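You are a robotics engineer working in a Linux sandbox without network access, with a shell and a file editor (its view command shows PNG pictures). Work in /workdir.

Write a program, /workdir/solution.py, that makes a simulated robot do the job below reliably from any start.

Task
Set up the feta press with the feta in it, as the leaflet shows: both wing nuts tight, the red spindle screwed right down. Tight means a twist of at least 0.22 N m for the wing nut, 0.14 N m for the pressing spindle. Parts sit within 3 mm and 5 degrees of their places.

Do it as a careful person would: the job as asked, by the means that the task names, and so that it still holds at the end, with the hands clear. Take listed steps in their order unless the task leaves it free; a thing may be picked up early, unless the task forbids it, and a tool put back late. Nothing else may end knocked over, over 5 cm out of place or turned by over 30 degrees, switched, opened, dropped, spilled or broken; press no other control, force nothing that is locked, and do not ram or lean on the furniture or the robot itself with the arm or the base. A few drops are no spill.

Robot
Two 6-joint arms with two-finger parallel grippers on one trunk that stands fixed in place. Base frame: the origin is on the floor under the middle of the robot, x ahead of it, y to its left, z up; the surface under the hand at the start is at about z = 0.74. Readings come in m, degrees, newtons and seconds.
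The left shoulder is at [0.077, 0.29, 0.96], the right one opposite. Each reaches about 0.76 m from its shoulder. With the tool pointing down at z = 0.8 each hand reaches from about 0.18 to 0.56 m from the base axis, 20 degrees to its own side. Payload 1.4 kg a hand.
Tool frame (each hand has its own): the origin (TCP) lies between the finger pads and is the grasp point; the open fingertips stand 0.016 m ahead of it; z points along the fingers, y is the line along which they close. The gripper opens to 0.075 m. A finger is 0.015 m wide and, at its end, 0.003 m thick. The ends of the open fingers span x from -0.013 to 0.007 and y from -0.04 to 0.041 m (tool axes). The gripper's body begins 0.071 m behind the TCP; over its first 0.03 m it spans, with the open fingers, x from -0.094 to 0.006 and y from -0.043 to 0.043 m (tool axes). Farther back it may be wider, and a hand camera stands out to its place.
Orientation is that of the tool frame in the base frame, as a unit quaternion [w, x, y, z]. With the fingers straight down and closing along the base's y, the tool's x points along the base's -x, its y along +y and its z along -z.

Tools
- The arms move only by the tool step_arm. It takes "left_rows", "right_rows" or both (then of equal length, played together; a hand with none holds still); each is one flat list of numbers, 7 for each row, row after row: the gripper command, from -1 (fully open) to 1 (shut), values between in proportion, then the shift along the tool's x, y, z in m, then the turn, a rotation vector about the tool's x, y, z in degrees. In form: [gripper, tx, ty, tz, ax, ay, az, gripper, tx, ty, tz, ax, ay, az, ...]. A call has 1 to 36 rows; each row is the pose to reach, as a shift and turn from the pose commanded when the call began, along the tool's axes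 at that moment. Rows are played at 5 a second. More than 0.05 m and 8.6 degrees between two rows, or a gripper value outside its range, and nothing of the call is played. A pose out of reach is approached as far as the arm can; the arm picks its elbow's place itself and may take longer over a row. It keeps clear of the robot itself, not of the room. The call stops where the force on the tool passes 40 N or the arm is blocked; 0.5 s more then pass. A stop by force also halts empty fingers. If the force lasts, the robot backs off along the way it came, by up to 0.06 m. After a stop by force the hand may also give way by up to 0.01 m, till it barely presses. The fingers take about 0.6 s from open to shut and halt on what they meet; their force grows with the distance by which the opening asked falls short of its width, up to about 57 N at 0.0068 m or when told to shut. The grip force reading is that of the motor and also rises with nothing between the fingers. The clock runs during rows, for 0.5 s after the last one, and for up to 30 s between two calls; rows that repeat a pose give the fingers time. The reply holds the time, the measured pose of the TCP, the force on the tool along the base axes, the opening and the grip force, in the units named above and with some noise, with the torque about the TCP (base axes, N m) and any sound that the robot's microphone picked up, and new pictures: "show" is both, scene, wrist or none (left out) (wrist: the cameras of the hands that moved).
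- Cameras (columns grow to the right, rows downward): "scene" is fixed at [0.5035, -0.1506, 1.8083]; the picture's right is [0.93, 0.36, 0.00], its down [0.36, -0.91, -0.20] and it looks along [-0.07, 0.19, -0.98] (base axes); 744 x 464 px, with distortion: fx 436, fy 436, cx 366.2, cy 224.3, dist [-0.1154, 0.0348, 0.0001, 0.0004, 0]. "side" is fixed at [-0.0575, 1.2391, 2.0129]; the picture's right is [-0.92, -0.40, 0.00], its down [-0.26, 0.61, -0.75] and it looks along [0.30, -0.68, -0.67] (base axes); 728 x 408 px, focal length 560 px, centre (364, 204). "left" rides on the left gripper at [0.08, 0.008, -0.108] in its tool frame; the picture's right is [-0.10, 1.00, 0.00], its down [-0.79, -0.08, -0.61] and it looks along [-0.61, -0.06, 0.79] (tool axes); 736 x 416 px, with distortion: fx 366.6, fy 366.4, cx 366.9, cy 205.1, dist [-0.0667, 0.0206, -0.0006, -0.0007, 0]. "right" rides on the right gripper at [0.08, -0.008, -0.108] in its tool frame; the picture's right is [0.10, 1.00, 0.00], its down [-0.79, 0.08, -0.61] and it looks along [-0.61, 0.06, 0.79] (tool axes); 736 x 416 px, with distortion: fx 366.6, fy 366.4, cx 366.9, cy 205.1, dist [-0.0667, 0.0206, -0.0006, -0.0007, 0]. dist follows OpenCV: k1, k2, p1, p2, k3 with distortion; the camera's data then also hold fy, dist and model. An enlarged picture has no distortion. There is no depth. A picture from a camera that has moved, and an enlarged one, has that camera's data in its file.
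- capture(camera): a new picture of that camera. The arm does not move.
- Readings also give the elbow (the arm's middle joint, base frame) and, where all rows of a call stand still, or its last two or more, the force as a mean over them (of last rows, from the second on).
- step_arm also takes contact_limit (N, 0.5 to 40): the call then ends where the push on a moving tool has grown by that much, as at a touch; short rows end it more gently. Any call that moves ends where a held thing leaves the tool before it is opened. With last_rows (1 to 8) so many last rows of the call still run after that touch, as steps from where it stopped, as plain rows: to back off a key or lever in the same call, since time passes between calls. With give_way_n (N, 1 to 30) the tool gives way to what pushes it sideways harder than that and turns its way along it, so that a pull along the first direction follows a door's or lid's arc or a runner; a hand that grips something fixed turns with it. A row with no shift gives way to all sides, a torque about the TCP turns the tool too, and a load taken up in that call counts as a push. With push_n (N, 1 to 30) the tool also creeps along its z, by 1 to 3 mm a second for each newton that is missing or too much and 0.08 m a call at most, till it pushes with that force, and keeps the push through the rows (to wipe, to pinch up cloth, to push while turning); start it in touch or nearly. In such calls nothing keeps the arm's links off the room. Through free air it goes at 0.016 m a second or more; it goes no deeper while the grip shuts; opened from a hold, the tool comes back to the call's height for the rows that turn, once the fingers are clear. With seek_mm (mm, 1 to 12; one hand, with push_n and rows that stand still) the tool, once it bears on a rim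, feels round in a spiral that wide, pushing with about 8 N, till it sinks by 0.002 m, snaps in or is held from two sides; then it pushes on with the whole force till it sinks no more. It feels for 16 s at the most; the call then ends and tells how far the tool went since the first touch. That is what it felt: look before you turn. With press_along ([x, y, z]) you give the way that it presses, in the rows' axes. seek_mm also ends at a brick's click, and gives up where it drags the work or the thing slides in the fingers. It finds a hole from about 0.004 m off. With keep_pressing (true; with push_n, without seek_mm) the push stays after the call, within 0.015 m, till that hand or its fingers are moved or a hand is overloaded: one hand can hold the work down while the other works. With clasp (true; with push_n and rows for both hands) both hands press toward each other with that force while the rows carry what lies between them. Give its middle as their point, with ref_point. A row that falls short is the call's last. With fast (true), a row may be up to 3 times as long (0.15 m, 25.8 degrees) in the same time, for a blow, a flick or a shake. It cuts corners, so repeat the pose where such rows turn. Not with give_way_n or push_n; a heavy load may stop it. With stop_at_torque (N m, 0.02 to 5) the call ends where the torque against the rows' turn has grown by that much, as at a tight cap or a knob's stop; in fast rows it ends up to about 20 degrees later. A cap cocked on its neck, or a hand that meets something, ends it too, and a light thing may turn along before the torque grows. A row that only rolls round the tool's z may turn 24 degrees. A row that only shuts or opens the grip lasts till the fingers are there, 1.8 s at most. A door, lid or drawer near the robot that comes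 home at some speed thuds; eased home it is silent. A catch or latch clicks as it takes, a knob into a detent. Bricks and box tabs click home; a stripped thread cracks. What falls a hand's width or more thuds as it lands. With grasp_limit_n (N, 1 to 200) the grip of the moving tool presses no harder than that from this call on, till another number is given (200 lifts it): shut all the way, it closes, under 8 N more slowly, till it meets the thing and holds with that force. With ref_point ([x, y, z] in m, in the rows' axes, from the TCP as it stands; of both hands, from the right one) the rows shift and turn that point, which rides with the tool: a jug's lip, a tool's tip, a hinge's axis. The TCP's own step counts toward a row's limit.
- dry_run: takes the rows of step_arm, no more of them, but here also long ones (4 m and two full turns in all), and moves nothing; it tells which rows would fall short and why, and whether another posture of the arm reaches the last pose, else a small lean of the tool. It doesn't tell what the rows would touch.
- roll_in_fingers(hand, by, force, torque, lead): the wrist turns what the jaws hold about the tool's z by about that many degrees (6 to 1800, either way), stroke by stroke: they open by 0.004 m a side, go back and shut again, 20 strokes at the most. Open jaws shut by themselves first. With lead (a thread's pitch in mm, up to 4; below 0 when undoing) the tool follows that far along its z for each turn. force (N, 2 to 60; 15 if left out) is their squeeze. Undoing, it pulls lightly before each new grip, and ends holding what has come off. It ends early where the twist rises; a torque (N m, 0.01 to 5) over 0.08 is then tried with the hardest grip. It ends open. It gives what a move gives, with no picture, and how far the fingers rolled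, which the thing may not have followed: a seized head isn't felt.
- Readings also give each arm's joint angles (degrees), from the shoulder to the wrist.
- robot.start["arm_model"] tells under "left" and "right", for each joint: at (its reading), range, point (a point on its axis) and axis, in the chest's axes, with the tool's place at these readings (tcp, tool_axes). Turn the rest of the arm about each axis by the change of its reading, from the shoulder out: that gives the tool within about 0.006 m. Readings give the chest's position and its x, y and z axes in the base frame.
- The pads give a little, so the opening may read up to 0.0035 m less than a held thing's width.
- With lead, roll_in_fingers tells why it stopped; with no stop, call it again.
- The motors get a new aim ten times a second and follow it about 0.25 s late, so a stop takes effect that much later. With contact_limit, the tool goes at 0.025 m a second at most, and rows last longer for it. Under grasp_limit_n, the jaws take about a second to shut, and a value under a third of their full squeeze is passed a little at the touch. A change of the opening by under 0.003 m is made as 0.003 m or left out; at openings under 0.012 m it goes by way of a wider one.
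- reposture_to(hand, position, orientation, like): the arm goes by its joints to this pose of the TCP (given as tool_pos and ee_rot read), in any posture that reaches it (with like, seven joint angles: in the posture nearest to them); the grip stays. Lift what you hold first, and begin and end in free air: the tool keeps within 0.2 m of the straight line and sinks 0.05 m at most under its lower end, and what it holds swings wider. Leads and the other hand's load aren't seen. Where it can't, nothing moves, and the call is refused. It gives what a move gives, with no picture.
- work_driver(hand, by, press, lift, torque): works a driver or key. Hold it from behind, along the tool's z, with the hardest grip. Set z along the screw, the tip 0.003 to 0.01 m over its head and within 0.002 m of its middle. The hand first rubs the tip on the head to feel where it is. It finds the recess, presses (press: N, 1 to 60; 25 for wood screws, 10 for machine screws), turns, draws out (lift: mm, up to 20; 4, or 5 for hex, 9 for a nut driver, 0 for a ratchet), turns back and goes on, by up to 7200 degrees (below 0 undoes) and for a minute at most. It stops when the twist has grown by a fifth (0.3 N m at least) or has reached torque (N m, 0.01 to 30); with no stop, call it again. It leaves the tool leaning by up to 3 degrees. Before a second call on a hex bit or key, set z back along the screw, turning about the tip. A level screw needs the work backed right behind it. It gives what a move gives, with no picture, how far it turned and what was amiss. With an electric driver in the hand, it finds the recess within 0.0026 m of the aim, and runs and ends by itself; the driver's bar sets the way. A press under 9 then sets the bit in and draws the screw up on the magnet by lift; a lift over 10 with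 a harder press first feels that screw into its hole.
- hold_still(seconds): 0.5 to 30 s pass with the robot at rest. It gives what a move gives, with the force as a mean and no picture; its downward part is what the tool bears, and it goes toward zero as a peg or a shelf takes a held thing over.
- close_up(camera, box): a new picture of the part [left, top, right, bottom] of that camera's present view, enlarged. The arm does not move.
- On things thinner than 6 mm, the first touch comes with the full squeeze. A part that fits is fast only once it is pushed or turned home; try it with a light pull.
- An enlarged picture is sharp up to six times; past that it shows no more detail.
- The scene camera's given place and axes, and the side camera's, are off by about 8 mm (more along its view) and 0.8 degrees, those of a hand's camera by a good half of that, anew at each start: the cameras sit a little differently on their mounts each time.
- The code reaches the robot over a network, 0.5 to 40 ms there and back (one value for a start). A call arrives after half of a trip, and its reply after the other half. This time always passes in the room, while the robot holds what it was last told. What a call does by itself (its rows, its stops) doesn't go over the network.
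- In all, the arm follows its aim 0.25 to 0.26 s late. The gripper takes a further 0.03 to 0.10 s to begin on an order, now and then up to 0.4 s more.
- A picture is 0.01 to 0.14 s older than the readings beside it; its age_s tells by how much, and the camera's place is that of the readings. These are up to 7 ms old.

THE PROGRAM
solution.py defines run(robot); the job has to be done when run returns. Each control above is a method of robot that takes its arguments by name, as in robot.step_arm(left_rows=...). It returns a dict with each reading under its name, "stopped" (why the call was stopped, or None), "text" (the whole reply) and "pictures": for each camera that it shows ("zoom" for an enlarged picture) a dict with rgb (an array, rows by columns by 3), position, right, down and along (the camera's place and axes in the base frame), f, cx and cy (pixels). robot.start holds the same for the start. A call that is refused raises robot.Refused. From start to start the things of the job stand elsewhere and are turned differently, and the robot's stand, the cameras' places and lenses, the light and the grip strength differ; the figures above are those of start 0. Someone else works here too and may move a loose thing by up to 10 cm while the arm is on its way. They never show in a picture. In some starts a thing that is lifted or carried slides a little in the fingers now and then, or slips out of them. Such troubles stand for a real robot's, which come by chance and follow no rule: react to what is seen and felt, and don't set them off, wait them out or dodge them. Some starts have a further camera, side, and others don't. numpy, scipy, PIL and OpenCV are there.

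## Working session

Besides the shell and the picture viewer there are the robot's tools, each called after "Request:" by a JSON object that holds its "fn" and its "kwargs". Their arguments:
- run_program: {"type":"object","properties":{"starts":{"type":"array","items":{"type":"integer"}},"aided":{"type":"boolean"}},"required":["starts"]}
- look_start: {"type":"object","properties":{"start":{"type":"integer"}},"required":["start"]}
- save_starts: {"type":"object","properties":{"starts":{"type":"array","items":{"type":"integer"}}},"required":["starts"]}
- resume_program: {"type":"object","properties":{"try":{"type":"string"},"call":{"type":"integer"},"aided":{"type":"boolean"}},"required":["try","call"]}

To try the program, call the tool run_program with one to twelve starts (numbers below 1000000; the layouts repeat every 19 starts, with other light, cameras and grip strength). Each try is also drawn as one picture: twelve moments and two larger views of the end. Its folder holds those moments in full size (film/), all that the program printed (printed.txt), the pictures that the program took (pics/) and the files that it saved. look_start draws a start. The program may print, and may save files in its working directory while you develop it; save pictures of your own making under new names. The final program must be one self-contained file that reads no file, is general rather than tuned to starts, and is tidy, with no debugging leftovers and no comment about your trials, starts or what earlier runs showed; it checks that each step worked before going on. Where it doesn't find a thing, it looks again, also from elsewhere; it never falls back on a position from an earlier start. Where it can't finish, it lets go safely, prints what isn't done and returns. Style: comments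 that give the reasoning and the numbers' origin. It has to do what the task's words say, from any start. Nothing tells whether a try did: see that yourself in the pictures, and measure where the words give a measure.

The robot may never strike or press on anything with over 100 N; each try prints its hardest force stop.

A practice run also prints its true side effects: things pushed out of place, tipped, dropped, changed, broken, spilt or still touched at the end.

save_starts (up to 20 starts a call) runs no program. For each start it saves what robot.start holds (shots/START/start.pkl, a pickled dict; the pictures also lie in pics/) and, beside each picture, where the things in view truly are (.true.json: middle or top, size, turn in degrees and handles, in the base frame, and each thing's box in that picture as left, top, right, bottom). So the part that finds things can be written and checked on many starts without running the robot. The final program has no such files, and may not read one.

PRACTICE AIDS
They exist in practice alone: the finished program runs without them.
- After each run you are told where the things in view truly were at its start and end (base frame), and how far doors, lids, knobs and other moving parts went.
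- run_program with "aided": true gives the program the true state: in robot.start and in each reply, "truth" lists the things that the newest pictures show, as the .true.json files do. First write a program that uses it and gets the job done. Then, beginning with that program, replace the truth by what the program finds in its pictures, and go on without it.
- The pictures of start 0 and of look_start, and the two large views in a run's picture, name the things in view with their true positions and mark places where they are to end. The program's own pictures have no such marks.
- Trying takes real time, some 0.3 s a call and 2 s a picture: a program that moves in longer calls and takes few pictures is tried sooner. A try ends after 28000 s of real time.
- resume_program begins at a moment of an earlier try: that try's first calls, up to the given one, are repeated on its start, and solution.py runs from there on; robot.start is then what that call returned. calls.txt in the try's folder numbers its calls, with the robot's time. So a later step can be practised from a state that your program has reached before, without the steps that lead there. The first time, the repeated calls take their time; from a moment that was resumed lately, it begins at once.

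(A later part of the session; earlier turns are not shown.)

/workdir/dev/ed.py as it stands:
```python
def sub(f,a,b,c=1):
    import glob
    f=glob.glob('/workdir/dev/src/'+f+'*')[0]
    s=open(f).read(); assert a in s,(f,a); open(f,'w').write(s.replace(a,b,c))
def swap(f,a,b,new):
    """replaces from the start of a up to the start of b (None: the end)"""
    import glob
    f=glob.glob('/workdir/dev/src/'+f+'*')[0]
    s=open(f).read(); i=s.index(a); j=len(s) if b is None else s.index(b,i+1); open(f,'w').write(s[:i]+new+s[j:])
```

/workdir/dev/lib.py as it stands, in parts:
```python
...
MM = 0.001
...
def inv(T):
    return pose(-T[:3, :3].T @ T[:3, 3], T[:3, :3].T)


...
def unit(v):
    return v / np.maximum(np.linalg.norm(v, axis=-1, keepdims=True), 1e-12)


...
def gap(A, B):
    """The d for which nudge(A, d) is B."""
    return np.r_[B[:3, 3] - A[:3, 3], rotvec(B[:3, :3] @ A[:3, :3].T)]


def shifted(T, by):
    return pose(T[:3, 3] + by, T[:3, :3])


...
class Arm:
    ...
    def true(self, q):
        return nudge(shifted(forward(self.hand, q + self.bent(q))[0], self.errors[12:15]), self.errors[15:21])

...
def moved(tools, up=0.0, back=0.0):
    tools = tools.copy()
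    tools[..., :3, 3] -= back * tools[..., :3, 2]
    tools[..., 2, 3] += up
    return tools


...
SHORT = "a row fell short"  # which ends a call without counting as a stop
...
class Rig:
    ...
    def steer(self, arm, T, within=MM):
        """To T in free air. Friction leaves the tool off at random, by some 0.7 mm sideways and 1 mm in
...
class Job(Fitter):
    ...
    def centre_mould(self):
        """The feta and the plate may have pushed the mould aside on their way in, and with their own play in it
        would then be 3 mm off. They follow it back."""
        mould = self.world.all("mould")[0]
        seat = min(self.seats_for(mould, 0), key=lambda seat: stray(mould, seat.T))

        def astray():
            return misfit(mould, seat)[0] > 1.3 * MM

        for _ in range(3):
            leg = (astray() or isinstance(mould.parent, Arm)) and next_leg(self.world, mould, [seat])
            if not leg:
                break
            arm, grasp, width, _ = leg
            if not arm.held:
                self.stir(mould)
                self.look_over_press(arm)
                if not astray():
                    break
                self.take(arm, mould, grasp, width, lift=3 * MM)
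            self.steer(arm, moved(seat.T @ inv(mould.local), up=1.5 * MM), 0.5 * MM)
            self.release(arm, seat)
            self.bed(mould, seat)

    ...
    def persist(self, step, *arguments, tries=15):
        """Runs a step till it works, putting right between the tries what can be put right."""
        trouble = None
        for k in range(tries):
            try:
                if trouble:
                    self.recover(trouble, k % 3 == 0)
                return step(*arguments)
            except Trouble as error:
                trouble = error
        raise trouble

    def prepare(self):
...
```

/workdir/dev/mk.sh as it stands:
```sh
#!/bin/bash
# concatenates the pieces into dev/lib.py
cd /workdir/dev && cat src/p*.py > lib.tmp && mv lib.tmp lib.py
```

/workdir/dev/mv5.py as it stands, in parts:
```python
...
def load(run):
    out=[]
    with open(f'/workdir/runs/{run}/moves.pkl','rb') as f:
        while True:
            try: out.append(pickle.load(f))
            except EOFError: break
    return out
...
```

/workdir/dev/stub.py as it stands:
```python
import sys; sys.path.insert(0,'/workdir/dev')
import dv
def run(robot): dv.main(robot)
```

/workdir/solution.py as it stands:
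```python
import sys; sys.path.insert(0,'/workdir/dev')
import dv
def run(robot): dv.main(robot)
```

```bash
cd /workdir; for r in runs/040_start1{11,12,14,15,17,20,23,25,27}; do echo "== $r"; awk '/CHECKPOINT feta/{f=1} /CHECKPOINT tube1/{f=0} f' $r/log.txt | grep -E "leg feta| aim |TRU|EST|>> release|>> insert|centre_mould" | sed -e 's/  */ /g' -e 's/\[ /[/g' | awk '/leg feta/{leg=$0} / aim /{aim=$0} />> release/{if(!d){print leg; print aim}} /TRU/{print; d=1} /EST/{if(!e)print; e=1}' | cut -c1-230; done
```

```text
== runs/040_start111
 197 310.3 leg feta right grasp [-8.7 -0.2 41.8] z [0.7, 0.0, -0.71] y [-0.0, 1.0, 0.0] direct cpu 3.2
 220 338.0 aim [0.7 0.3 37.6 0.2 -0.1 0.1] stray 0.9 infingers [-0.5 0.1 1.7 0.2 -0.3 0. ]
 223 340.4 EST dra[-0.2, 0.5, 27.8, 0.2] mou[-2.2, 0.6, 35.2, 0.4] tra[0.5, -0.9, 25.1, -0.1] fet[1.6, 2.5, 32.5, -1.2]
 223 340.4 TRU tra[0.0, 0.0, 33.0]+0 dra[1.0, -1.0, 42.0]+0 mou[2.0, -1.0, 61.0]+0 fet[2.0, -2.0, 54.0]+1
 266 394.7 TRU tra[0.0, 0.0, 33.0]+0 dra[1.0, -1.0, 42.0]+0 mou[2.0, -1.0, 61.0]+0 fet[2.0, -2.0, 54.0]+1 pla[3.0, -0.9, 89.0]+0
 286 417.2 TRU tra[0.0, 0.0, 33.0]+0 dra[1.0, -1.0, 42.0]+0 mou[1.0, -1.0, 61.0]+0 fet[2.0, -2.0, 54.0]+0 pla[1.0, -1.0, 89.0]+0
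== runs/040_start112
 243 481.2 leg feta right grasp [-2.9 -0.2 44. ] z [0.25, 0.01, -0.97] y [-0.0, 1.0, 0.01] direct cpu 0.0
 267 506.6 aim [-1.5 -0.8 34.7 -0.3 0.2 0.1] stray 1.7 infingers [-0.5 -0.4 0.7 0.8 -0.5 -0.1]
 270 509.1 EST dra[0.0, 0.1, 28.0, -0.1] mou[-1.3, -0.5, 34.1, 0.0] tra[0.8, 0.7, 25.0, -0.6] fet[-7.6, -0.5, 28.5, 0.2]
 270 509.1 TRU tra[0.1, -1.0, 33.0]-1 dra[0.0, 0.0, 42.0]+0 mou[1.0, 0.1, 61.0]+0 fet[2.1, -0.9, 54.0]+0
 309 567.7 TRU tra[0.1, -1.0, 33.0]-1 dra[0.1, -2.0, 42.0]+0 mou[0.2, -3.0, 61.0]+0 fet[2.2, -2.9, 54.0]+0 pla[-0.9, -2.1, 89.0]+0
 330 592.1 TRU tra[0.1, -1.0, 33.0]-1 dra[0.1, -1.0, 42.0]+0 mou[0.1, -1.0, 61.0]+0 fet[2.2, -2.9, 54.0]+0 pla[0.1, -1.0, 89.0]+0
== runs/040_start114
 163 251.6 leg feta right grasp [-6.5 -0.1 41.9] z [0.49, 0.0, -0.87] y [0.0, 1.0, 0.0] direct cpu 0.0
 228 310.5 aim [1. -0.5 37.8 -0.1 0. -0.1] stray 1.2 infingers [-2.2 -0.4 0.6 0.6 -1.1 -0.2]
 231 312.9 EST dra[0.4, 0.4, 27.6, 0.2] mou[1.0, -0.5, 34.7, 0.4] tra[0.3, 0.2, 25.0, -0.1] fet[0.1, 0.9, 24.4, 0.5]
 231 312.9 TRU tra[-0.1, -1.0, 33.0]+0 dra[0.0, 0.0, 42.0]+0 mou[0.9, -1.1, 61.0]+1 fet[2.0, -0.1, 54.0]+1
 263 363.5 TRU tra[-0.1, -1.0, 33.0]+0 dra[0.0, 0.0, 42.0]+0 mou[0.9, -1.1, 61.0]+1 fet[2.0, -0.1, 54.0]+1 pla[0.0, 0.0, 89.0]+1
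 286 389.6 TRU tra[-0.1, -1.0, 33.0]+0 dra[0.0, 0.0, 42.0]+0 mou[0.0, 0.0, 61.0]+0 fet[2.0, -0.1, 54.0]+1 pla[0.0, 0.0, 89.0]+1
== runs/040_start115
 349 466.9 leg feta right grasp [-3.8 -0.1 43.3] z [0.5, 0.0, -0.87] y [0.0, 1.0, 0.0] direct cpu 0.0
 360 478.0 aim [0.6 0.7 30.9 0.3 -0.7 -0.1] stray 1.0 infingers [4.1 -0. 3.8 0.1 -0.5 -0.1]
 363 480.4 EST dra[-0.9, 0.2, 27.8, -0.2] mou[0.1, 0.7, 34.8, -0.4] tra[0.4, -0.7, 25.0, 0.2] fet[-0.8, -0.9, 35.6, -0.4]
 363 480.4 TRU tra[0.0, 0.0, 33.0]+0 dra[0.0, 0.0, 42.0]+0 mou[0.0, 0.0, 61.0]+0 fet[0.7, 0.7, 54.0]+0
 394 513.7 TRU tra[0.0, 0.0, 33.0]+0 dra[0.0, 0.0, 42.0]+0 mou[0.0, 0.0, 61.0]+0 fet[0.7, 0.7, 54.0]+0 pla[0.0, 0.0, 89.0]+0
== runs/040_start117
 152 216.8 leg feta left grasp [-0.8 0.1 41.3] z [0.25, 0.01, -0.97] y [0.0, 1.0, 0.01] direct cpu 0.0
 170 234.5 aim [0.3 1. 35.9 -0.1 -0.2 0. ] stray 1.1 infingers [1. -0.8 -2.8 1.1 -0.6 -0.3]
 173 237.1 EST mou[-0.2, 0.3, 34.3, 0.2] tra[-1.4, 0.8, 24.9, 0.6] fet[1.2, 1.7, 33.3, 0.3] dra[-0.2, 0.6, 27.7, 0.0]
 173 237.1 TRU tra[-0.7, 0.7, 33.0]+0 dra[-0.7, 0.7, 42.0]+0 mou[-0.7, 0.7, 61.0]+0 fet[0.0, 1.4, 54.0]+0
 218 277.7 TRU tra[-0.7, 0.7, 33.0]+0 dra[-0.7, 0.7, 42.0]+0 mou[-0.7, 0.7, 61.0]+0 fet[0.0, 1.4, 54.0]+0 pla[-0.7, 0.7, 89.0]+0
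== runs/040_start120
 218 337.7 leg feta right grasp [-7.4 -0.2 42.7] z [0.49, -0.0, -0.87] y [0.0, 1.0, -0.0] via [497. 39.6 740. ] cpu 3.4
 220 344.4 aim [-0.1 -5.2 16.7 -1.2 -0. 0.3] stray 5.4 infingers [1.1 -0.1 6.7 0.6 -0.3 -0.2]
 241 379.9 leg feta left grasp [1.9 -0. 47. ] z [0.01, -0.0, -1.0] y [0.0, -1.0, 0.0] direct cpu 0.0
 259 402.0 aim [0.1 0.5 30.8 0.1 -0. -0.2] stray 0.8 infingers [-2.5 0.1 3.2 -0.2 -0.7 0. ]
 262 404.4 EST dra[-0.9, 0.1, 27.8, -0.3] mou[-1.3, -0.6, 34.3, -0.9] tra[-0.8, -0.1, 24.9, -1.3] fet[2.0, 1.3, 32.6, -1.4]
 262 404.4 TRU tra[1.0, -0.0, 33.0]+0 dra[1.0, -0.0, 42.0]+0 mou[1.0, 1.0, 61.0]+0 fet[2.0, -0.0, 54.0]-1
 288 432.4 TRU tra[1.0, -0.0, 33.0]+0 dra[1.0, -0.0, 42.0]+0 mou[1.0, 1.0, 61.0]+0 fet[2.0, -0.0, 54.0]-1 pla[2.0, -0.0, 89.0]+0
== runs/040_start123
 195 295.2 leg feta right grasp [-2.8 -0.1 44.1] z [0.26, -0.0, -0.97] y [0.0, 1.0, 0.0] via [416.8 -64.5 751.9] cpu 3.8
 197 302.3 aim [0.9 -0.4 27. 0.2 -0.2 -0.4] stray 1.4 infingers [-0.1 0. 0.4 0.1 -0.5 -0.1]
 217 336.4 leg feta left grasp [4.7 -0.3 44.6] z [-0.24, 0.0, -0.97] y [0.0, -1.0, -0.0] direct cpu 0.1
 230 351.6 aim [0.8 0.4 27.7 -0. 0.2 0. ] stray 1.1 infingers [-1.4 -0.3 7.9 -0.1 -1.9 -0.1]
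 233 354.0 EST dra[-0.6, 0.7, 27.7, -0.2] mou[0.3, 0.1, 34.2, -0.2] fet[-1.5, -1.9, 35.0, -0.4] tra[-0.1, 0.6, 24.7, -0.1]
 233 354.0 TRU tra[0.0, 1.0, 33.0]+0 dra[-1.0, 1.0, 42.0]-1 mou[0.0, 0.0, 61.0]-1 fet[-1.0, 0.0, 54.0]-1
 298 423.5 TRU tra[0.0, 1.0, 33.0]+0 dra[-1.0, 1.0, 42.0]-1 mou[0.0, 0.0, 61.0]-1 fet[-1.0, 0.0, 54.0]-1 pla[0.0, 1.0, 89.0]-1
== runs/040_start125
 171 264.4 leg feta right grasp [-3. -0.2 43.6] z [0.25, 0.01, -0.97] y [-0.0, 1.0, 0.01] direct cpu 0.1
 208 300.8 aim [0.5 -0.4 35.4 0.1 0.4 0.3] stray 1.2 infingers [2.2 -0. -1. 0.5 4.9 0.3]
 211 303.1 EST dra[-1.2, 0.3, 27.8, -0.2] mou[0.6, 1.0, 34.4, -0.5] tra[-0.7, 0.3, 25.0, -0.1] fet[-0.9, -1.4, 34.7, -0.8]
 211 303.1 TRU tra[0.0, 0.0, 33.0]+0 dra[0.0, 0.0, 42.0]+0 mou[0.0, 0.0, 61.0]+0 fet[-1.4, -0.4, 54.0]-1
 241 332.7 TRU tra[0.0, 0.0, 33.0]+0 dra[0.0, 0.0, 42.0]+0 mou[0.0, 0.0, 61.0]+0 fet[-1.4, -0.4, 54.0]-1 pla[-0.4, 1.4, 89.0]-1
== runs/040_start127
 243 334.9 leg feta left grasp [6.8 -0.1 45.7] z [-0.49, -0.0, -0.87] y [0.0, -1.0, 0.0] direct cpu 0.0
 264 356.5 aim [-0.2 -0.2 33.3 0.3 0.1 -0.3] stray 0.7 infingers [-0.5 -0.1 4. -0.2 -0.3 0.1]
 267 358.8 EST mou[-0.0, -0.0, 34.5, -0.2] tra[0.7, 0.0, 25.0, -0.3] fet[2.4, 0.6, 31.0, -0.2] dra[-1.0, -0.2, 27.9, -0.4]
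 267 358.8 TRU tra[0.0, 0.0, 33.0]+0 dra[1.0, -0.1, 42.0]+0 mou[1.0, -0.1, 61.0]+0 fet[3.0, -0.4, 54.0]-1
 297 386.1 TRU tra[0.0, 0.0, 33.0]+0 dra[1.0, -0.1, 42.0]+0 mou[0.9, -1.1, 61.0]-1 fet[3.0, -0.4, 54.0]-1 pla[1.8, -1.3, 89.0]-1
```

```bash
cd /workdir; cat dev/src/p20*.py; ls shots | head; python3 - <<'EOF'
import json,glob
f=glob.glob('/workdir/shots/*/pics/*scene*.true.json')[0]
d=json.load(open(f)); 
for o in (d if isinstance(d,list) else d.get('things',d)): print(o)
EOF
```

```text
# --------------------------------------------------------------------------------------
# The parts, in mm as measured from pictures. Origin: middle of the underside; x: the long side.
# --------------------------------------------------------------------------------------
TABLE = 0.74
BOARD = 12 * MM
CRADLED = 7 * MM  # the bar lies 10 mm above the board on its cradles, unless it has left them
ROD_X, ROD_TOP, HUB = 88 * MM, 134 * MM, 8.5 * MM


def base_shape():
    places = [(sx * x, sy * y) for x, y in [(75, 30), (45, 52.5)] for sx in (1, -1) for sy in (1, -1)]
    pins = [np.vstack([cylinder(3.8, 25, 27.2, at, n=16), ring(1.4, 30.7, at, 16)]) for at in places]
    rods = both_ways(cylinder(3.95, 25, 126, (88, 0))) + both_ways(cylinder(3.95, 126, 134, (88, 0)))
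    return Shape([(soft_block(110, 62.5, 0, 25, 4), "wood")] + [(p, None) for p in rods + pins],
                 [ring(3.95, 25, at) for at in places + [(88, 0), (-88, 0)]], step=3.5)


def tray_shape():
    outer, inner = rect(69.7, 47.2, 0, 4.5), rect(67.6, 45.1, 0, 2.4)
    runs = [list(range(k, k + 5)) for k in range(0, 20, 5)] + [[k - 1, k] for k in range(0, 20, 5)]  # corners, then sides
    walls = [np.vstack([outer[run], inner[run]]) for run in runs]
    pieces = [np.vstack([outer, outer + 3 * Z])] + [np.vstack([w, w + 17.6 * Z]) for w in walls]
    return Shape([(p, "steel") for p in pieces], [rect(67, 44.5, 5.8, 2)])  # the floor's fillet gleams


def drain_shape():
    rail = [[x, y, z] for x in (-35, 35) for y, z in [(34, 6), (34, 8.3), (37, 12.7), (39.8, 12.7), (39.8, 6)]]
    tab = [[x, y, z] for y in (-14, 14) for x, z in [(56.6, 6), (56.6, 19.5), (59.6, 27.5), (64.5, 27.5), (64.5, 6)]]
    pieces = [block((-65, 65), (-42.7, 42.7), (0, 6))] + both_ways(np.array(rail)) + both_ways(np.array(tab))
    return Shape([(p, "blue") for p in pieces], [rect(1.4, 24, 6, at=(x, 0)) for x in range(-45, 50, 10)])


def mould_shape():
    walls = both_ways(block((-55.5, 55.5), (29.5, 33), (0, 55))) + both_ways(block((52, 55.5), (-33, 33), (0, 55)))
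    return Shape([(p, "yellow") for p in walls])


def nut_shape():
    wing = [[x, y, z] for y in (-1.8, 1.8) for x, z in [(7, 3), (11.7, 3), (20.8, 12.2), (20.8, 20.8), (15, 22.6), (7, 12.8)]]
    return Shape([(p, "brass") for p in [cylinder(8.5, 0, 13, n=32)] + both_ways(np.array(wing))], [ring(5.1, 13)], step=1.2)


def spindle_shape():
    knob = [cylinder(10, 40.6, 49.4), cylinder(18.3, 49.4, 63)] + [cylinder(6, 49.4, 63, p[:2], n=16) for p in ring(17.5, 0, n=6)]
    return Shape([(cylinder(5.4, 0, 40.6), None)] + [(p, "red") for p in knob], step=1.5)


SHAPES = {
    "base": base_shape(), "tray": tray_shape(), "drain": drain_shape(), "mould": mould_shape(),
    "feta": Shape([(soft_block(50.1, 27.5, 0, 40.3, 4.6), "cream")]),
    "plate": Shape([(block((-50.8, 50.8), (-28.3, 28.3), (0, 7.7)), "wood"), (cylinder(12.9, 7.7, 29.5), "wood")], [ring(9.1, 29.5)], 2),
    "tube": Shape([(cylinder(8.9, 0, 86, n=32), "black")], [ring(4.8, 86)], 2),
    "bar": Shape([(block((-105, 105), (-16, 16), (0, 13.8)), "brown")],
                 [ring(4.7, 13.8, (88, 0)), ring(4.7, 13.8, (-88, 0)), ring(12.1, 13.8), ring(6.5, 13.8)], 2),
    "nut": nut_shape(), "spindle": spindle_shape(),
    "holder": Shape([(cylinder(14, 0, 22, n=32), "white")], [ring(6.6, 22)], 2),
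    "green board": Shape([(block((-124.8, 124.8), (-164.8, 164.8), (0, 12)), "green")], step=7),
    "white board": Shape([(block((-124.8, 124.8), (-164.8, 164.8), (0, 12)), "white")], step=7),
    "leaflet": Shape([(np.array([[x, y, z] for y in (-210, 210) for x, z in [(-96, 0), (38, 265), (96, 0)]]), "print")], step=9),
    "cradle": Shape([(p, "white") for p in both_ways(block((43, 55), (-23, 23), (-10, 9)))], step=5),
    "peg": Shape([(cylinder(4.5, 0, 14, n=8), "white")]),
}
ON_TABLE = ("green board", "white board", "leaflet", "base")
FLAT = ("green board", "white board", "cradle", "peg")  # these hide nothing

# A finger in the tool's axes, from its tip back: z, x of its two edges, y of its outer and inner face.
FINGER_SECTIONS = [(16, 5.3, -5.5, 2.6, 0), (10.7, 7.3, -10.4, 2.3, 0), (2, 7.2, -18.2, 3.7, 0), (-13.7, 7.5, -31.6, 6.35, 0.8),
                   (-26.6, 7.7, -43, 11.4, 1.5), (-45.1, 7.8, -61, 19.2, 2.9), (-56, 7.8, -100, 25, 2)]
OPEN = 0.075


def finger_pieces(side, width=0.0, bulk=0.0):
    """bulk: how much thicker than at its edge the finger is taken to be, as a share."""
    cuts = [np.array([[front, inner, z], [front, outer * (1 + bulk), z], [back, inner + 2 + bulk * outer, z], [back, inner, z]])
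            for z, front, back, outer, inner in FINGER_SECTIONS]
    return [((np.vstack(pair) + width / 2 / MM * Y) * [1, side, 1], "black") for pair in zip(cuts, cuts[1:])]


def jaws_shape(width):
    """Both fingers as their own camera sees them: only their outlines stand out."""
    shape = Shape(finger_pieces(1, width)[:-1] + finger_pieces(-1, width)[:-1], step=1.5)
    shape.sharp[:] = False
    return shape


FINGERS = {side: Shape(finger_pieces(side, bulk=0.2), step=2) for side in (1, -1)}
PALM = Shape([(block((-103, 8), (-50, 50), (-86, -56)), "black"), (block((-30, 8), (-66, 66), (-75, -55)), "black"),
              (cylinder(31, -215, -86, (-45, 0), n=12), "black"), (block((-20, 75), (-14, 14), (-133, -115)), "black"),
              (soft_block(19, 26, -143, -104, 12) + 88 * X, "black")], step=3)
RAIL = Shape([(block((-103, 8), (-66, 66), (-86, -55)), "black")], step=30)  # what of the palm its own camera sees


def gripper(T, width):
    """The gripper's shapes with their poses, for a tool pose and an opening."""
    return [(FINGERS[side], T @ pose(side * width / 2 * Y)) for side in (1, -1)] + [(PALM, T)]
0
1
10
11
12
13
14
15
16
17
{'name': 'press base', 'centre': [0.449, 0.161, 0.807], 'size': [0.22, 0.125, 0.134], 'yaw': 47.0, 'tilt': 0, 'foot_top_z': [0.74, 0.874], 'box': [303, 216, 423, 344]}
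{'name': 'drip tray', 'centre': [0.581, 0.439, 0.761], 'size': [0.14, 0.095, 0.018], 'yaw': -87.0, 'tilt': 0, 'foot_top_z': [0.752, 0.77], 'box': [462, 339, 539, 397]}
{'name': 'drain plate', 'centre': [0.459, 0.434, 0.766], 'size': [0.131, 0.086, 0.028], 'yaw': -87.0, 'tilt': 0, 'foot_top_z': [0.752, 0.78], 'box': [468, 278, 539, 329]}
{'name': 'cheese mould', 'centre': [0.338, 0.4, 0.779], 'size': [0.111, 0.066, 0.055], 'yaw': 49.0, 'tilt': 0, 'foot_top_z': [0.752, 0.807], 'box': [459, 203, 529, 272]}
{'name': 'feta block', 'centre': [0.45, -0.046, 0.772], 'size': [0.1, 0.055, 0.04], 'yaw': -165.0, 'tilt': 0, 'foot_top_z': [0.752, 0.792], 'box': [238, 235, 273, 292]}
{'name': 'pressing plate', 'centre': [0.298, -0.089, 0.767], 'size': [0.102, 0.057, 0.03], 'yaw': -105.0, 'tilt': 0, 'foot_top_z': [0.752, 0.782], 'box': [229, 166, 279, 210]}
{'name': 'cross bar', 'centre': [0.565, -0.126, 0.769], 'size': [0.21, 0.032, 0.014], 'yaw': -84.0, 'tilt': 0, 'foot_top_z': [0.762, 0.776], 'box': [147, 306, 260, 328]}
{'name': 'spacer tube', 'centre': [0.413, 0.562, 0.795], 'size': [0.018, 0.018, 0.086], 'yaw': -87.0, 'tilt': 0, 'foot_top_z': [0.752, 0.838], 'box': [563, 277, 590, 293]}
{'name': 'spacer tube', 'centre': [0.513, 0.566, 0.795], 'size': [0.018, 0.018, 0.086], 'yaw': -87.0, 'tilt': 0, 'foot_top_z': [0.752, 0.838], 'box': [562, 332, 589, 345]}
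{'name': 'wing nut', 'centre': [0.42, -0.195, 0.76], 'size': [0.042, 0.017, 0.023], 'yaw': -154.0, 'tilt': 90, 'foot_top_z': [0.752, 0.769], 'box': [178, 228, 193, 248]}
{'name': 'wing nut', 'centre': [0.328, -0.179, 0.76], 'size': [0.042, 0.017, 0.023], 'yaw': 18.0, 'tilt': 90, 'foot_top_z': [0.752, 0.769]}
{'name': 'pressing spindle', 'centre': [0.492, -0.204, 0.783], 'size': [0.048, 0.043, 0.063], 'yaw': -84.0, 'tilt': 0, 'foot_top_z': [0.752, 0.815], 'box': [151, 258, 178, 283]}
{'name': 'green prep board', 'centre': [0.445, -0.139, 0.757], 'size': [0.25, 0.33, 0.034], 'yaw': -84.0, 'tilt': 0, 'foot_top_z': [0.74, 0.774], 'box': [139, 174, 282, 345]}
{'name': 'white prep board', 'centre': [0.467, 0.469, 0.753], 'size': [0.25, 0.33, 0.026], 'yaw': -87.0, 'tilt': 0, 'foot_top_z': [0.74, 0.766], 'box': [449, 223, 583, 405]}
{'name': 'feta press leaflet', 'centre': [0.752, 0.103, 0.873], 'size': [0.42, 0.193, 0.265], 'yaw': -88.0, 'tilt': 0, 'foot_top_z': [0.74, 1.005], 'box': [140, 369, 436, 476]}
{'name': 'red lead', 'centre': [0.606, -0.36, 0.743], 'corners': [[0.692, -0.398, 0.747], [0.692, -0.322, 0.747], [0.557, -0.324, 0.742], [0.552, -0.393, 0.742]], 'top_z': 0.747, 'box': [56, 285, 120, 368]}
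```

```bash
cd /workdir/dev; export PYTHONPATH=.:$PYTHONPATH; cat > /tmp/e.py <<'EOF'
from ed import *
sub('p90','''            self.steer(arm, moved(seat.T @ inv(mould.local), up=1.5 * MM), 0.5 * MM)
''','''            for beyond in (1.2 * MM * unit(gap(mould.T, seat.T)[:3] * [1, 1, 0]), 0 * Z):  # what it drags along trails by its play
                self.steer(arm, shifted(seat.T @ inv(mould.local), beyond + 1.5 * MM * Z), 0.5 * MM)
''')
sub('p90','''            except Trouble as error:
                trouble = error
''','''            except Trouble as error:
                print(f"A hitch: {error}.")
                trouble = error
''')
EOF
python3 /tmp/e.py; ./mk.sh; cat src/p10*.py src/p30*.py
```

```text
# --------------------------------------------------------------------------------------
# Shapes: unions of convex pieces, with the edges that a camera can see on them
# --------------------------------------------------------------------------------------
def ring(r, z, at=(0, 0), n=24):
    a = np.arange(n) * 2 * np.pi / n
    return np.c_[at[0] + r * np.cos(a), at[1] + r * np.sin(a), np.full(n, float(z))]


def rect(hx, hy, z, r=0.0, at=(0, 0)):
    """Outline of a rectangle with half sides hx, hy and corners of radius r."""
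    turns = np.linspace(0, 90, 5) if r else [45.0]
    return np.array([[at[0] + sx * (hx - r) + r * np.cos((90 * k + a) * DEG),
                      at[1] + sy * (hy - r) + r * np.sin((90 * k + a) * DEG), z]
                     for k, (sx, sy) in enumerate([(1, 1), (-1, 1), (-1, -1), (1, -1)]) for a in turns])


def block(x, y, z):
    return np.array(list(itertools.product(x, y, z)), float)


def cylinder(r, z0, z1, at=(0, 0), top=None, n=24):
    return np.vstack([ring(r, z0, at, n), ring(top or r, z1, at, n)])


def soft_block(hx, hy, z0, z1, r):
    """A block with all edges rounded to radius r."""
    return np.vstack([rect(hx - r + r * s, hy - r + r * s, z, max(r * s, 0.05))
                      for s, c in [(0.38, 0.92), (0.71, 0.71), (0.92, 0.38), (1.0, 0.0)]
                      for z in (z0 + r - r * c, z1 - r + r * c)] +
                     [rect(hx - r, hy - r, z, 0.05) for z in (z0, z1)])


def both_ways(points):
    return [points, points * [-1, -1, 1]]


class Shape:
    """pieces: (corner points in mm, colour) for each convex piece; marks: closed outlines in mm on
    upward faces (holes, slots, inlays); step: the spacing of the samples along edges, in mm."""

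    def __init__(self, pieces, marks=(), step=3.0):
        self.corners = [p * MM for p, _ in pieces]
        self.colours = [c for _, c in pieces]
        self.colour = next(c for c in self.colours if c)
        self.step = step * MM
        hulls = [ConvexHull(p) for p in self.corners]
        self.planes = [np.unique(np.round(h.equations, 7), axis=0) for h in hulls]
        self.middles = np.array([(p.max(0) + p.min(0)) / 2 for p in self.corners])
        self.radii = np.array([np.linalg.norm(p - m, axis=1).max() for p, m in zip(self.corners, self.middles)])
        self.points = np.vstack([h.points[h.vertices] for h in hulls])
        self.middle = (self.points.max(0) + self.points.min(0)) / 2
        self.radius = np.linalg.norm(self.points - self.middle, axis=1).max()
        self._sample_edges(hulls, marks)
        self._sample_faces(hulls, 1.5 * step * MM)
        cloud = np.vstack([self.points, self.at, self.skin])  # thinned out, to check clearances with
        self.cloud = cloud[np.unique(np.round(cloud / max(1.2 * self.step, 3 * MM)), axis=0, return_index=True)[1]]

    def _sample_edges(self, hulls, marks):
        rows = []

        def add(a, b, n1, n2, piece, carry):
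            """Samples along a..b; carry hands the unused length on, so short facets aren't oversampled."""
            length = np.linalg.norm(b - a)
            n = int((length + carry) / step)
            for k in range(n):
                rows.append(np.r_[a + (b - a) * (k + 0.5) / n, (b - a) / length, n1, n2, piece])
            return length + carry - n * step

        for piece, h in enumerate(hulls):
            step = min(self.step, max(self.radii[piece] / 5, MM))  # small features fix a pose best
            carry = step / 2
            for i, (corners, beside) in enumerate(zip(h.simplices, h.neighbors)):
                for k, j in enumerate(beside):
                    n1, n2 = h.equations[i, :3], h.equations[j, :3]
                    if j > i and n1 @ n2 < 0.9999:
                        a, b = h.points[np.delete(corners, k)]
                        carry = add(a, b, n1, n2, piece, carry)
        rows = np.array(rows)
        # A seam between two pieces is no edge: round a true one, less than half the space is solid.
        side = np.cross(rows[:, 3:6], rows[:, 6:9])
        solid = sum(self.depth(rows[:, :3] + 0.2 * MM * (np.cos(a) * rows[:, 6:9] + np.sin(a) * side)) > 0
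                    for a in (np.arange(36) + 0.5) * 10 * DEG)
        rows = list(rows[solid < 18])
        for outline in marks:
            step = min(self.step, max(np.ptp(outline, axis=0).max() * MM / 8, MM))
            carry = step / 2
            for a, b in zip(outline * MM, np.roll(outline, -1, 0) * MM):
                carry = add(a, b, Z, Z, -1, carry)
        rows = np.array(rows)
        self.at, self.along, self.n1, self.n2 = rows[:, :3], rows[:, 3:6], rows[:, 6:9], rows[:, 9:12]
        self.piece = rows[:, 12].astype(int)
        self.sharp = (np.sum(self.n1 * self.n2, 1) < np.cos(50 * DEG)) | (self.piece < 0)

    def _sample_faces(self, hulls, step):
        """Points spread over the outer surface, each with its normal and its piece."""
        rng = np.random.default_rng(0)
        rows = []
        for piece, h in enumerate(hulls):
            a, b, c = h.points[h.simplices].transpose(1, 0, 2)
            area = np.linalg.norm(np.cross(b - a, c - a), axis=1) / 2
            n = int(area.sum() / step ** 2) + 4
            k = np.searchsorted(np.cumsum(area), (np.arange(n) + 0.5) / n * area.sum())
            w = rng.dirichlet([1, 1, 1], n)
            rows.append(np.c_[w[:, :1] * a[k] + w[:, 1:2] * b[k] + w[:, 2:] * c[k], h.equations[k, :3], np.full(n, piece)])
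        rows = np.vstack(rows)
        rows = rows[self.depth(rows[:, :3] + 0.2 * MM * rows[:, 3:6]) < 0]
        self.skin, self.skin_normal = rows[:, :3], rows[:, 3:6]
        self.skin_tinted = np.array([c is not None for c in self.colours])[rows[:, 6].astype(int)]

    def depth(self, points):
        """How far each point lies inside the shape; below zero, about its distance outside."""
        return np.max([-(points @ e[:, :3].T + e[:, 3]).max(1) for e in self.planes], 0)

    def hides(self, eye, points, margin):
        """Which of the points the shape, grown by margin, hides from the eye (all in its own frame)."""
        hidden = np.zeros(len(points), bool)
        rays = points - eye
        length = np.linalg.norm(rays, axis=1)
        to = self.middles - eye
        ahead = rays @ to.T / length[:, None]
        reach = self.radii + 2 * max(margin, 0)
        near = (np.sum(to ** 2, 1) - ahead ** 2 < reach ** 2) & (ahead - reach < length[:, None])
        for k in np.flatnonzero(near.any(0)):
            i = np.flatnonzero(near[:, k] & ~hidden)
            e = self.planes[k]
            slope = rays[i] @ e[:, :3].T
            t = (margin - e[:, 3] - e[:, :3] @ eye) / np.where(np.abs(slope) < 1e-12, 1e-12, slope)
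            enter = np.where(slope <= -1e-12, t, 0).max(1)
            leave = np.where(slope > -1e-12, t, 1).min(1)
            hidden[i] = enter < np.minimum(leave, 1)
        return hidden




# --------------------------------------------------------------------------------------
# Pictures, and fitting a shape's pose to the edges and colours in one
# --------------------------------------------------------------------------------------
# Ranges of hue (degrees), saturation and brightness, wide enough for any of the cameras' casts.
COLOURS = {
    "blue": (198, 230, 0.25, 1, 0.1, 1), "red": (-12, 19, 0.38, 1, 0.1, 1), "brown": (8, 28, 0.2, 0.68, 0.1, 0.75),
    "wood": (26, 39, 0.24, 0.6, 0.3, 1), "yellow": (37, 56, 0.35, 1, 0.2, 1), "brass": (35, 75, 0.36, 1, 0.1, 1),
    "green": (90, 170, 0.14, 1, 0.2, 1), "black": (-60, 300, 0, 0.35, 0, 0.33), "cream": (22, 110, 0, 0.38, 0.3, 1),
    "white": (-60, 300, 0, 0.17, 0.45, 1), "steel": (-60, 300, 0, 0.22, 0.25, 1),
}
PALE = ("cream", "white", "steel", "print")  # the table has these colours too, so they don't mark an outline
BINS = 8  # directions of edges


class Picture:
    def __init__(self, shot):
        self.rgb = shot["rgb"]
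        self.told = pose(shot["position"], Rotation.from_matrix(np.c_[shot["right"], shot["down"], shot["along"]]).as_matrix())
        self.f = np.array([shot["f"], shot.get("fy", shot["f"])])
        self.centre = np.array([shot["cx"], shot["cy"]]) - 0.5  # counted from the first pixel's middle
        self.dist = shot.get("dist")
        self.size = np.array(self.rgb.shape[1::-1])
        self._colour, self._tints, self._edges = None, {}, {}

    def fine(self):
        return cv2.GaussianBlur(self.rgb.astype("f4"), (0, 0), 0.8)

    def hsv(self):
        hue, sat, val = cv2.split(cv2.cvtColor(self.fine, cv2.COLOR_RGB2HSV))
        return np.where(hue > 300, hue - 360, hue), sat, val / 255

    def slopes(self):
        """For each direction, how clear an edge lies at each pixel, 0 to 255."""
        tensor = np.zeros((2, *self.size[::-1]), "f4")  # the gradient at twice its angle, so that both signs add up
        for channel in range(3):
            gx, gy = cv2.Sobel(self.fine[..., channel], -1, 1, 0, scale=1 / 8), cv2.Sobel(self.fine[..., channel], -1, 0, 1, scale=1 / 8)
            tensor[0] += cv2.blur(gx * gx - gy * gy, (3, 3))
            tensor[1] += cv2.blur(2 * gx * gy, (3, 3))
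        power = np.hypot(*tensor) + 1e-6
        tensor /= power
        clear = 255 * power / (power + 12)
        return [(clear * np.clip((tensor[0] * float(np.cos(a)) + tensor[1] * float(np.sin(a)) - 0.55) / 0.35, 0, 1)).astype("u1")
                for a in np.arange(BINS) * 2 * np.pi / BINS]

    def project(self, points):
        """Pixels of points given in the camera's axes."""
        x = points[..., :2] / np.maximum(points[..., 2:], 1e-3)
        if self.dist is not None:
            r2 = np.minimum(x[..., :1] ** 2 + x[..., 1:] ** 2, 2.5)
            x = x * (1 + r2 * (self.dist[0] + r2 * self.dist[1])).astype(x.dtype)
        return x * self.f.astype(x.dtype) + self.centre.astype(x.dtype)

    def shows(self, points, border=4):
        u = self.project(points)
        return (points[..., 2] > 0.03) & (u > border).all(-1) & (u < self.size - 1 - border).all(-1)

    def coloured(self, colour):
        """How well each pixel fits the colour, 0 to 1. Print has none of its own, but is full of edges."""
        if colour == "print":
            return np.minimum(cv2.GaussianBlur(np.max(self.slopes, 0).astype("f4"), (0, 0), 3) / 150, 1)
        fit, limits = np.ones(self.size[::-1], "f4"), np.reshape(COLOURS[colour], (3, 2)).tolist()
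        hue_margin = np.where(self.hsv[1] < 0.1, np.float32(70), np.float32(4))  # near grey, the light decides the hue
        for v, (low, high), margin in zip(self.hsv, limits, (hue_margin, 0.08, 0.08)):
            np.minimum(fit, 1 - np.maximum(low - v, v - high) / margin, out=fit)
        return np.maximum(fit, 0, out=fit)

    def tint(self, colour, stride=1):
        """The same, in a map with every stride-th pixel."""
        if self._colour != colour:  # only one colour's maps are kept, to save memory
            self._colour, self._tints = colour, {1: self.coloured(colour)}
        if stride not in self._tints:
            self._tints[stride] = cv2.GaussianBlur(self._tints[1], (0, 0), stride / 1.5)[::stride, ::stride].copy()
        return self._tints[stride]

    def edges(self, stride):
        """For each direction, how clear an edge lies within about a stride of each stride-th pixel."""
        if stride not in self._edges:
            reach = np.ones((stride // 2 * 2 + 1,) * 2, "u1")
            self._edges[stride] = np.array([cv2.GaussianBlur(cv2.dilate(m, reach)[::stride, ::stride] / np.float32(255), (0, 0), 0.8)
                                            for m in self.slopes])
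        return self._edges[stride]


class Sight:
    """What a camera at C would see of a shape at T. blockers: (shape, pose, margin) of what may hide it."""

    def __init__(self, picture, C, shape, T, blockers=()):
        self.picture, self.C, self.shape = picture, C, shape
        eye = apply(inv(T), C[:3, 3])
        towards = unit(eye - shape.at)
        facing1, facing2 = np.sum(towards * shape.n1, 1), np.sum(towards * shape.n2, 1)
        outline = (facing1 > 0) != (facing2 > 0)
        edge = np.flatnonzero(outline | shape.sharp & (facing1 > 0.05) & (facing2 > 0.05))
        skin = np.flatnonzero((np.sum(unit(eye - shape.skin) * shape.skin_normal, 1) > 0.3) & shape.skin_tinted)
        skin = skin[::len(skin) // 150 + 1]
        points = np.vstack([shape.at[edge], shape.skin[skin]])
        seen = ~shape.hides(eye, points, -0.15 * MM)
        whole = seen[:len(edge)].sum()
        seen &= picture.shows(apply(inv(C) @ T, points))
        # What a thing rests on must not hide its foot, so the rays end a little short.
        short = apply(T, points + 4 * MM * unit(eye - points))
        for other, at, margin in blockers:
            back = inv(at)
            seen[seen] = ~other.hides(apply(back, C[:3, 3]), apply(back, short[seen]), margin)
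        self.edge, self.skin = edge[seen[:len(edge)]], skin[seen[len(edge):]]
        self.outline = outline[self.edge] & (np.array(shape.colours, object)[shape.piece[self.edge]] == shape.colour)
        self.share = len(self.edge) / max(whole, 1)
        if len(self.edge):
            self.place(T)

    def place(self, T):
        """Pixels and outward normals of the edge samples, and how a nudge of T moves them."""
        self.T, shape, C, i = T, self.shape, self.C, self.edge
        points = apply(inv(C) @ T, shape.at[i])
        self.pixels = self.picture.project(points)
        slide = (self.picture.project(points[:, None] + 1e-5 * C[:3, :3]) - self.pixels[:, None]) / 1e-5
        arms = shape.at[i] @ T[:3, :3].T
        self.moves = np.concatenate([slide, np.cross(arms[:, :, None], slide, axis=1)], 1)
        along = unit(np.einsum("nk,nkj->nj", shape.along[i] @ T[:3, :3].T, slide))
        normals = np.c_[-along[:, 1], along[:, 0]]
        out = np.einsum("nk,nkj,nj->n", (shape.n1[i] + shape.n2[i]) @ T[:3, :3].T, slide, normals)
        self.normals = normals * np.where(out < 0, -1, 1)[:, None]

    def rate(self, nudges, stride, most=120):
        """A quick score, about 0 to 1, for each of many nudges of the pose."""
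        picture, shape, T = self.picture, self.shape, self.T
        k = np.arange(0, len(self.edge), len(self.edge) // most + 1)
        skin = self.skin[::len(self.skin) // (most // 3) + 1]
        local = np.vstack([shape.at[self.edge[k]], shape.skin[skin]]).astype("f4")
        turns = self.C[:3, :3].T @ Rotation.from_rotvec(nudges[:, 3:]).as_matrix() @ T[:3, :3]
        shifts = (T[:3, 3] + nudges[:, :3] - self.C[:3, 3]) @ self.C[:3, :3]
        u = picture.project(local @ turns.transpose(0, 2, 1).astype("f4") + shifts[:, None].astype("f4")) / stride
        edges = picture.edges(stride)
        height, width = edges.shape[1:]

        def index(v):
            v = (v + 0.5).astype("i4")
            return np.clip(v[..., 1], 0, height - 1) * width + np.clip(v[..., 0], 0, width - 1)

        normals = self.normals[k]
        bins = np.round(np.arctan2(normals[:, 1], normals[:, 0]) / np.pi * BINS).astype("i4") % BINS
        score = edges.take(index(u[:, :len(k)]) + bins * (height * width)).mean(1)
        tint = picture.tint(shape.colour, stride)
        if len(skin):
            score += 0.5 * tint.take(index(u[:, len(k):])).mean(1)
        rim = np.flatnonzero(self.outline[k])
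        if len(rim) and shape.colour not in PALE:
            score -= 0.3 * tint.take(index(u[:, rim] + (1 + 2 / stride) * normals[rim].astype("f4"))).mean(1)
        return score / 1.5

    def peaks(self, reach):
        """The clearest edges within reach pixels across each sample: their offsets and their weights."""
        steps = np.arange(-reach - 2, reach + 3)
        along = self.normals[:, ::-1] * [1, -1]

        def read(image, offsets, aside=0.0):
            where = (self.pixels + aside * along)[:, None] + offsets[..., None] * self.normals[:, None]
            return cv2.remap(image, where.astype("f4"), None, cv2.INTER_LINEAR, borderMode=cv2.BORDER_REPLICATE)

        profile = sum(read(self.picture.fine, steps, aside) for aside in (-1.5, 0, 1.5)) / 3
        slope = np.linalg.norm(profile[:, 2:] - profile[:, :-2], axis=2) / 2
        before, at, after = slope[:, :-2], slope[:, 1:-1], slope[:, 2:]
        offsets = steps[2:-2] + np.clip(0.5 * (before - after) / np.minimum(before - 2 * at + after, -1e-6), -1, 1)
        weights = np.where((at > before) & (at >= after), at ** 2 / (at ** 2 + 12), 0)
        if self.shape.colour not in PALE:  # an outline has the thing's colour on its inner side
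            inside = read(self.picture.tint(self.shape.colour), offsets - 2)
            weights = weights * np.where(self.outline[:, None], 0.35 + 0.65 * inside, 1)
        return offsets, weights

    def tinted(self):
        """The share of the visible surface that has the thing's colour."""
        if not len(self.skin):
            return 1.0
        u = self.picture.project(apply(inv(self.C) @ self.T, self.shape.skin[self.skin]))
        u = np.clip(np.round(u).astype(int), 0, self.picture.size - 1)
        return float(self.picture.tint(self.shape.colour)[u[:, 1], u[:, 0]].mean())


def match(offsets, weights, spread):
    """For each sample, the offset of the edge that probably is its own, and how probably it has one."""
    w = weights * np.exp(-0.5 * np.minimum((offsets / spread) ** 2, 50))
    w = w / (w.sum(1, keepdims=True) + 0.15)
    sure = w.sum(1)
    return (w * offsets).sum(1) / (sure + 1e-9), sure


def search(sight, cov, keep=3):
    """The few best-scoring nudges within the covariance: random trials that close in on their best."""
    rng = np.random.default_rng(0)
    root = np.linalg.cholesky(cov)
    moves = np.einsum("nkj,kl->njl", sight.moves, root).reshape(-1, 6)
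    power, axes = np.linalg.eigh(moves.T @ moves / len(sight.edge))
    pixels, root = np.sqrt(np.maximum(power, 1e-6)), root @ axes  # pixels per sigma along each axis
    if pixels.max() < 1.5:
        return np.zeros((1, 6))
    stride = 2 ** int(np.clip(np.round(np.log2(pixels.max() / 4)), 1, 4))
    trials = rng.normal(size=(2500, 6)) * 1.4 * np.minimum(pixels / stride, 1)
    while True:
        score = sight.rate(trials @ root.T, stride) - 0.004 * np.sum(trials ** 2, 1)
        best = []
        for _ in range(keep if stride <= 2 else 8):
            best.append(trials[score.argmax()])
            score[np.linalg.norm((trials - best[-1]) * pixels, axis=1) < 2 * stride] = -9
        best = np.array(best)
        if stride <= 2:
            break
        trials = np.repeat(best, 200, 0) + rng.normal(size=(1600, 6)) * np.minimum(0.5 * stride / pixels, 0.7)
        stride //= 2
    for spread in (1.5, 0.8):
        trials = best[:, None] + rng.normal(size=(keep, 200, 6)) * np.minimum(spread / pixels, 0.6)
        score = sight.rate(trials.reshape(-1, 6) @ root.T, 2).reshape(keep, -1) - 0.004 * np.sum(trials ** 2, 2)
        best = trials[np.arange(keep), score.argmax(1)]
    return best[score.max(1) > score.max() - 0.08] @ root.T


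class Fit:
    """The pose near T, within the covariance of nudges, at which a shape best fits a picture."""

    def __init__(self, picture, C, shape, T, cov, blockers=()):
        self.T, self.score, self.support, self.tint, self.sight = T, -9.0, 0.0, 0.0, Sight(picture, C, shape, T, blockers)
        self.in_view = len(self.sight.edge) >= 20 and self.sight.share > 0.1
        if not self.in_view:
            return
        prior = np.linalg.inv(cov)
        for d in search(self.sight, cov):
            for spreads in [(3, 2), (1.5, 1), (1, 0.8)]:
                sight = Sight(picture, C, shape, nudge(T, d), blockers)
                if len(sight.edge) < 15:
                    break
                offsets, weights = sight.peaks(int(2 * spreads[0]) + 1)
                J, step = np.einsum("nkj,nj->nk", sight.moves, sight.normals), np.zeros(6)
                # Samples less than 8 pixels apart share their errors.
                scale = np.median(np.linalg.norm(sight.moves[:, :3], axis=(1, 2))) / np.sqrt(2)  # pixels per metre
                worth = min(1.0, scale * shape.step / 8)
                for spread in np.repeat(spreads, 3):
                    miss, sure = match(offsets - (J @ step)[:, None], weights, spread)
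                    w = sure * worth / spread ** 2
                    info = J.T @ (J * w[:, None])
                    step = step + np.linalg.solve(info + prior, J.T @ (w * miss) - prior @ (d + step))
                d = gap(T, nudge(sight.T, step))
            else:
                sight.place(nudge(T, d))
                support, tint, surprise = float(sure.mean()), sight.tinted(), float(d @ prior @ d)
                score = support + 0.4 * tint - 0.003 * surprise
                if score > self.score:
                    self.T, self.sight, self.score, self.support, self.tint = sight.T, sight, score, support, tint
                    # Shading and the shape's own errors don't average out: a fit is worth about 14
                    # independent samples, each good to 0.4 pixels and 0.25 mm.
                    trust = min(1.0, 14 / (worth * sure.sum() + 1e-9)) * spread ** 2 / (0.4 ** 2 + (0.25 * MM * scale) ** 2)
                    self.info, self.pull = trust * info, trust * (info + prior) @ d
```

```bash
cd /workdir; cp dev/stub.py solution.py
cd dev; timeout 200 python3 t_plan.py "[0]" "[2]" 2>&1 | tail -15
```

```text
2 0 drag0.421 tra:l15 dra:l0 mou:l0 fet:r15 pla:l0 tub:l15 tub:l0 bar:r15 nut:rl8 nut:rl0 spi:rl60 43s
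```

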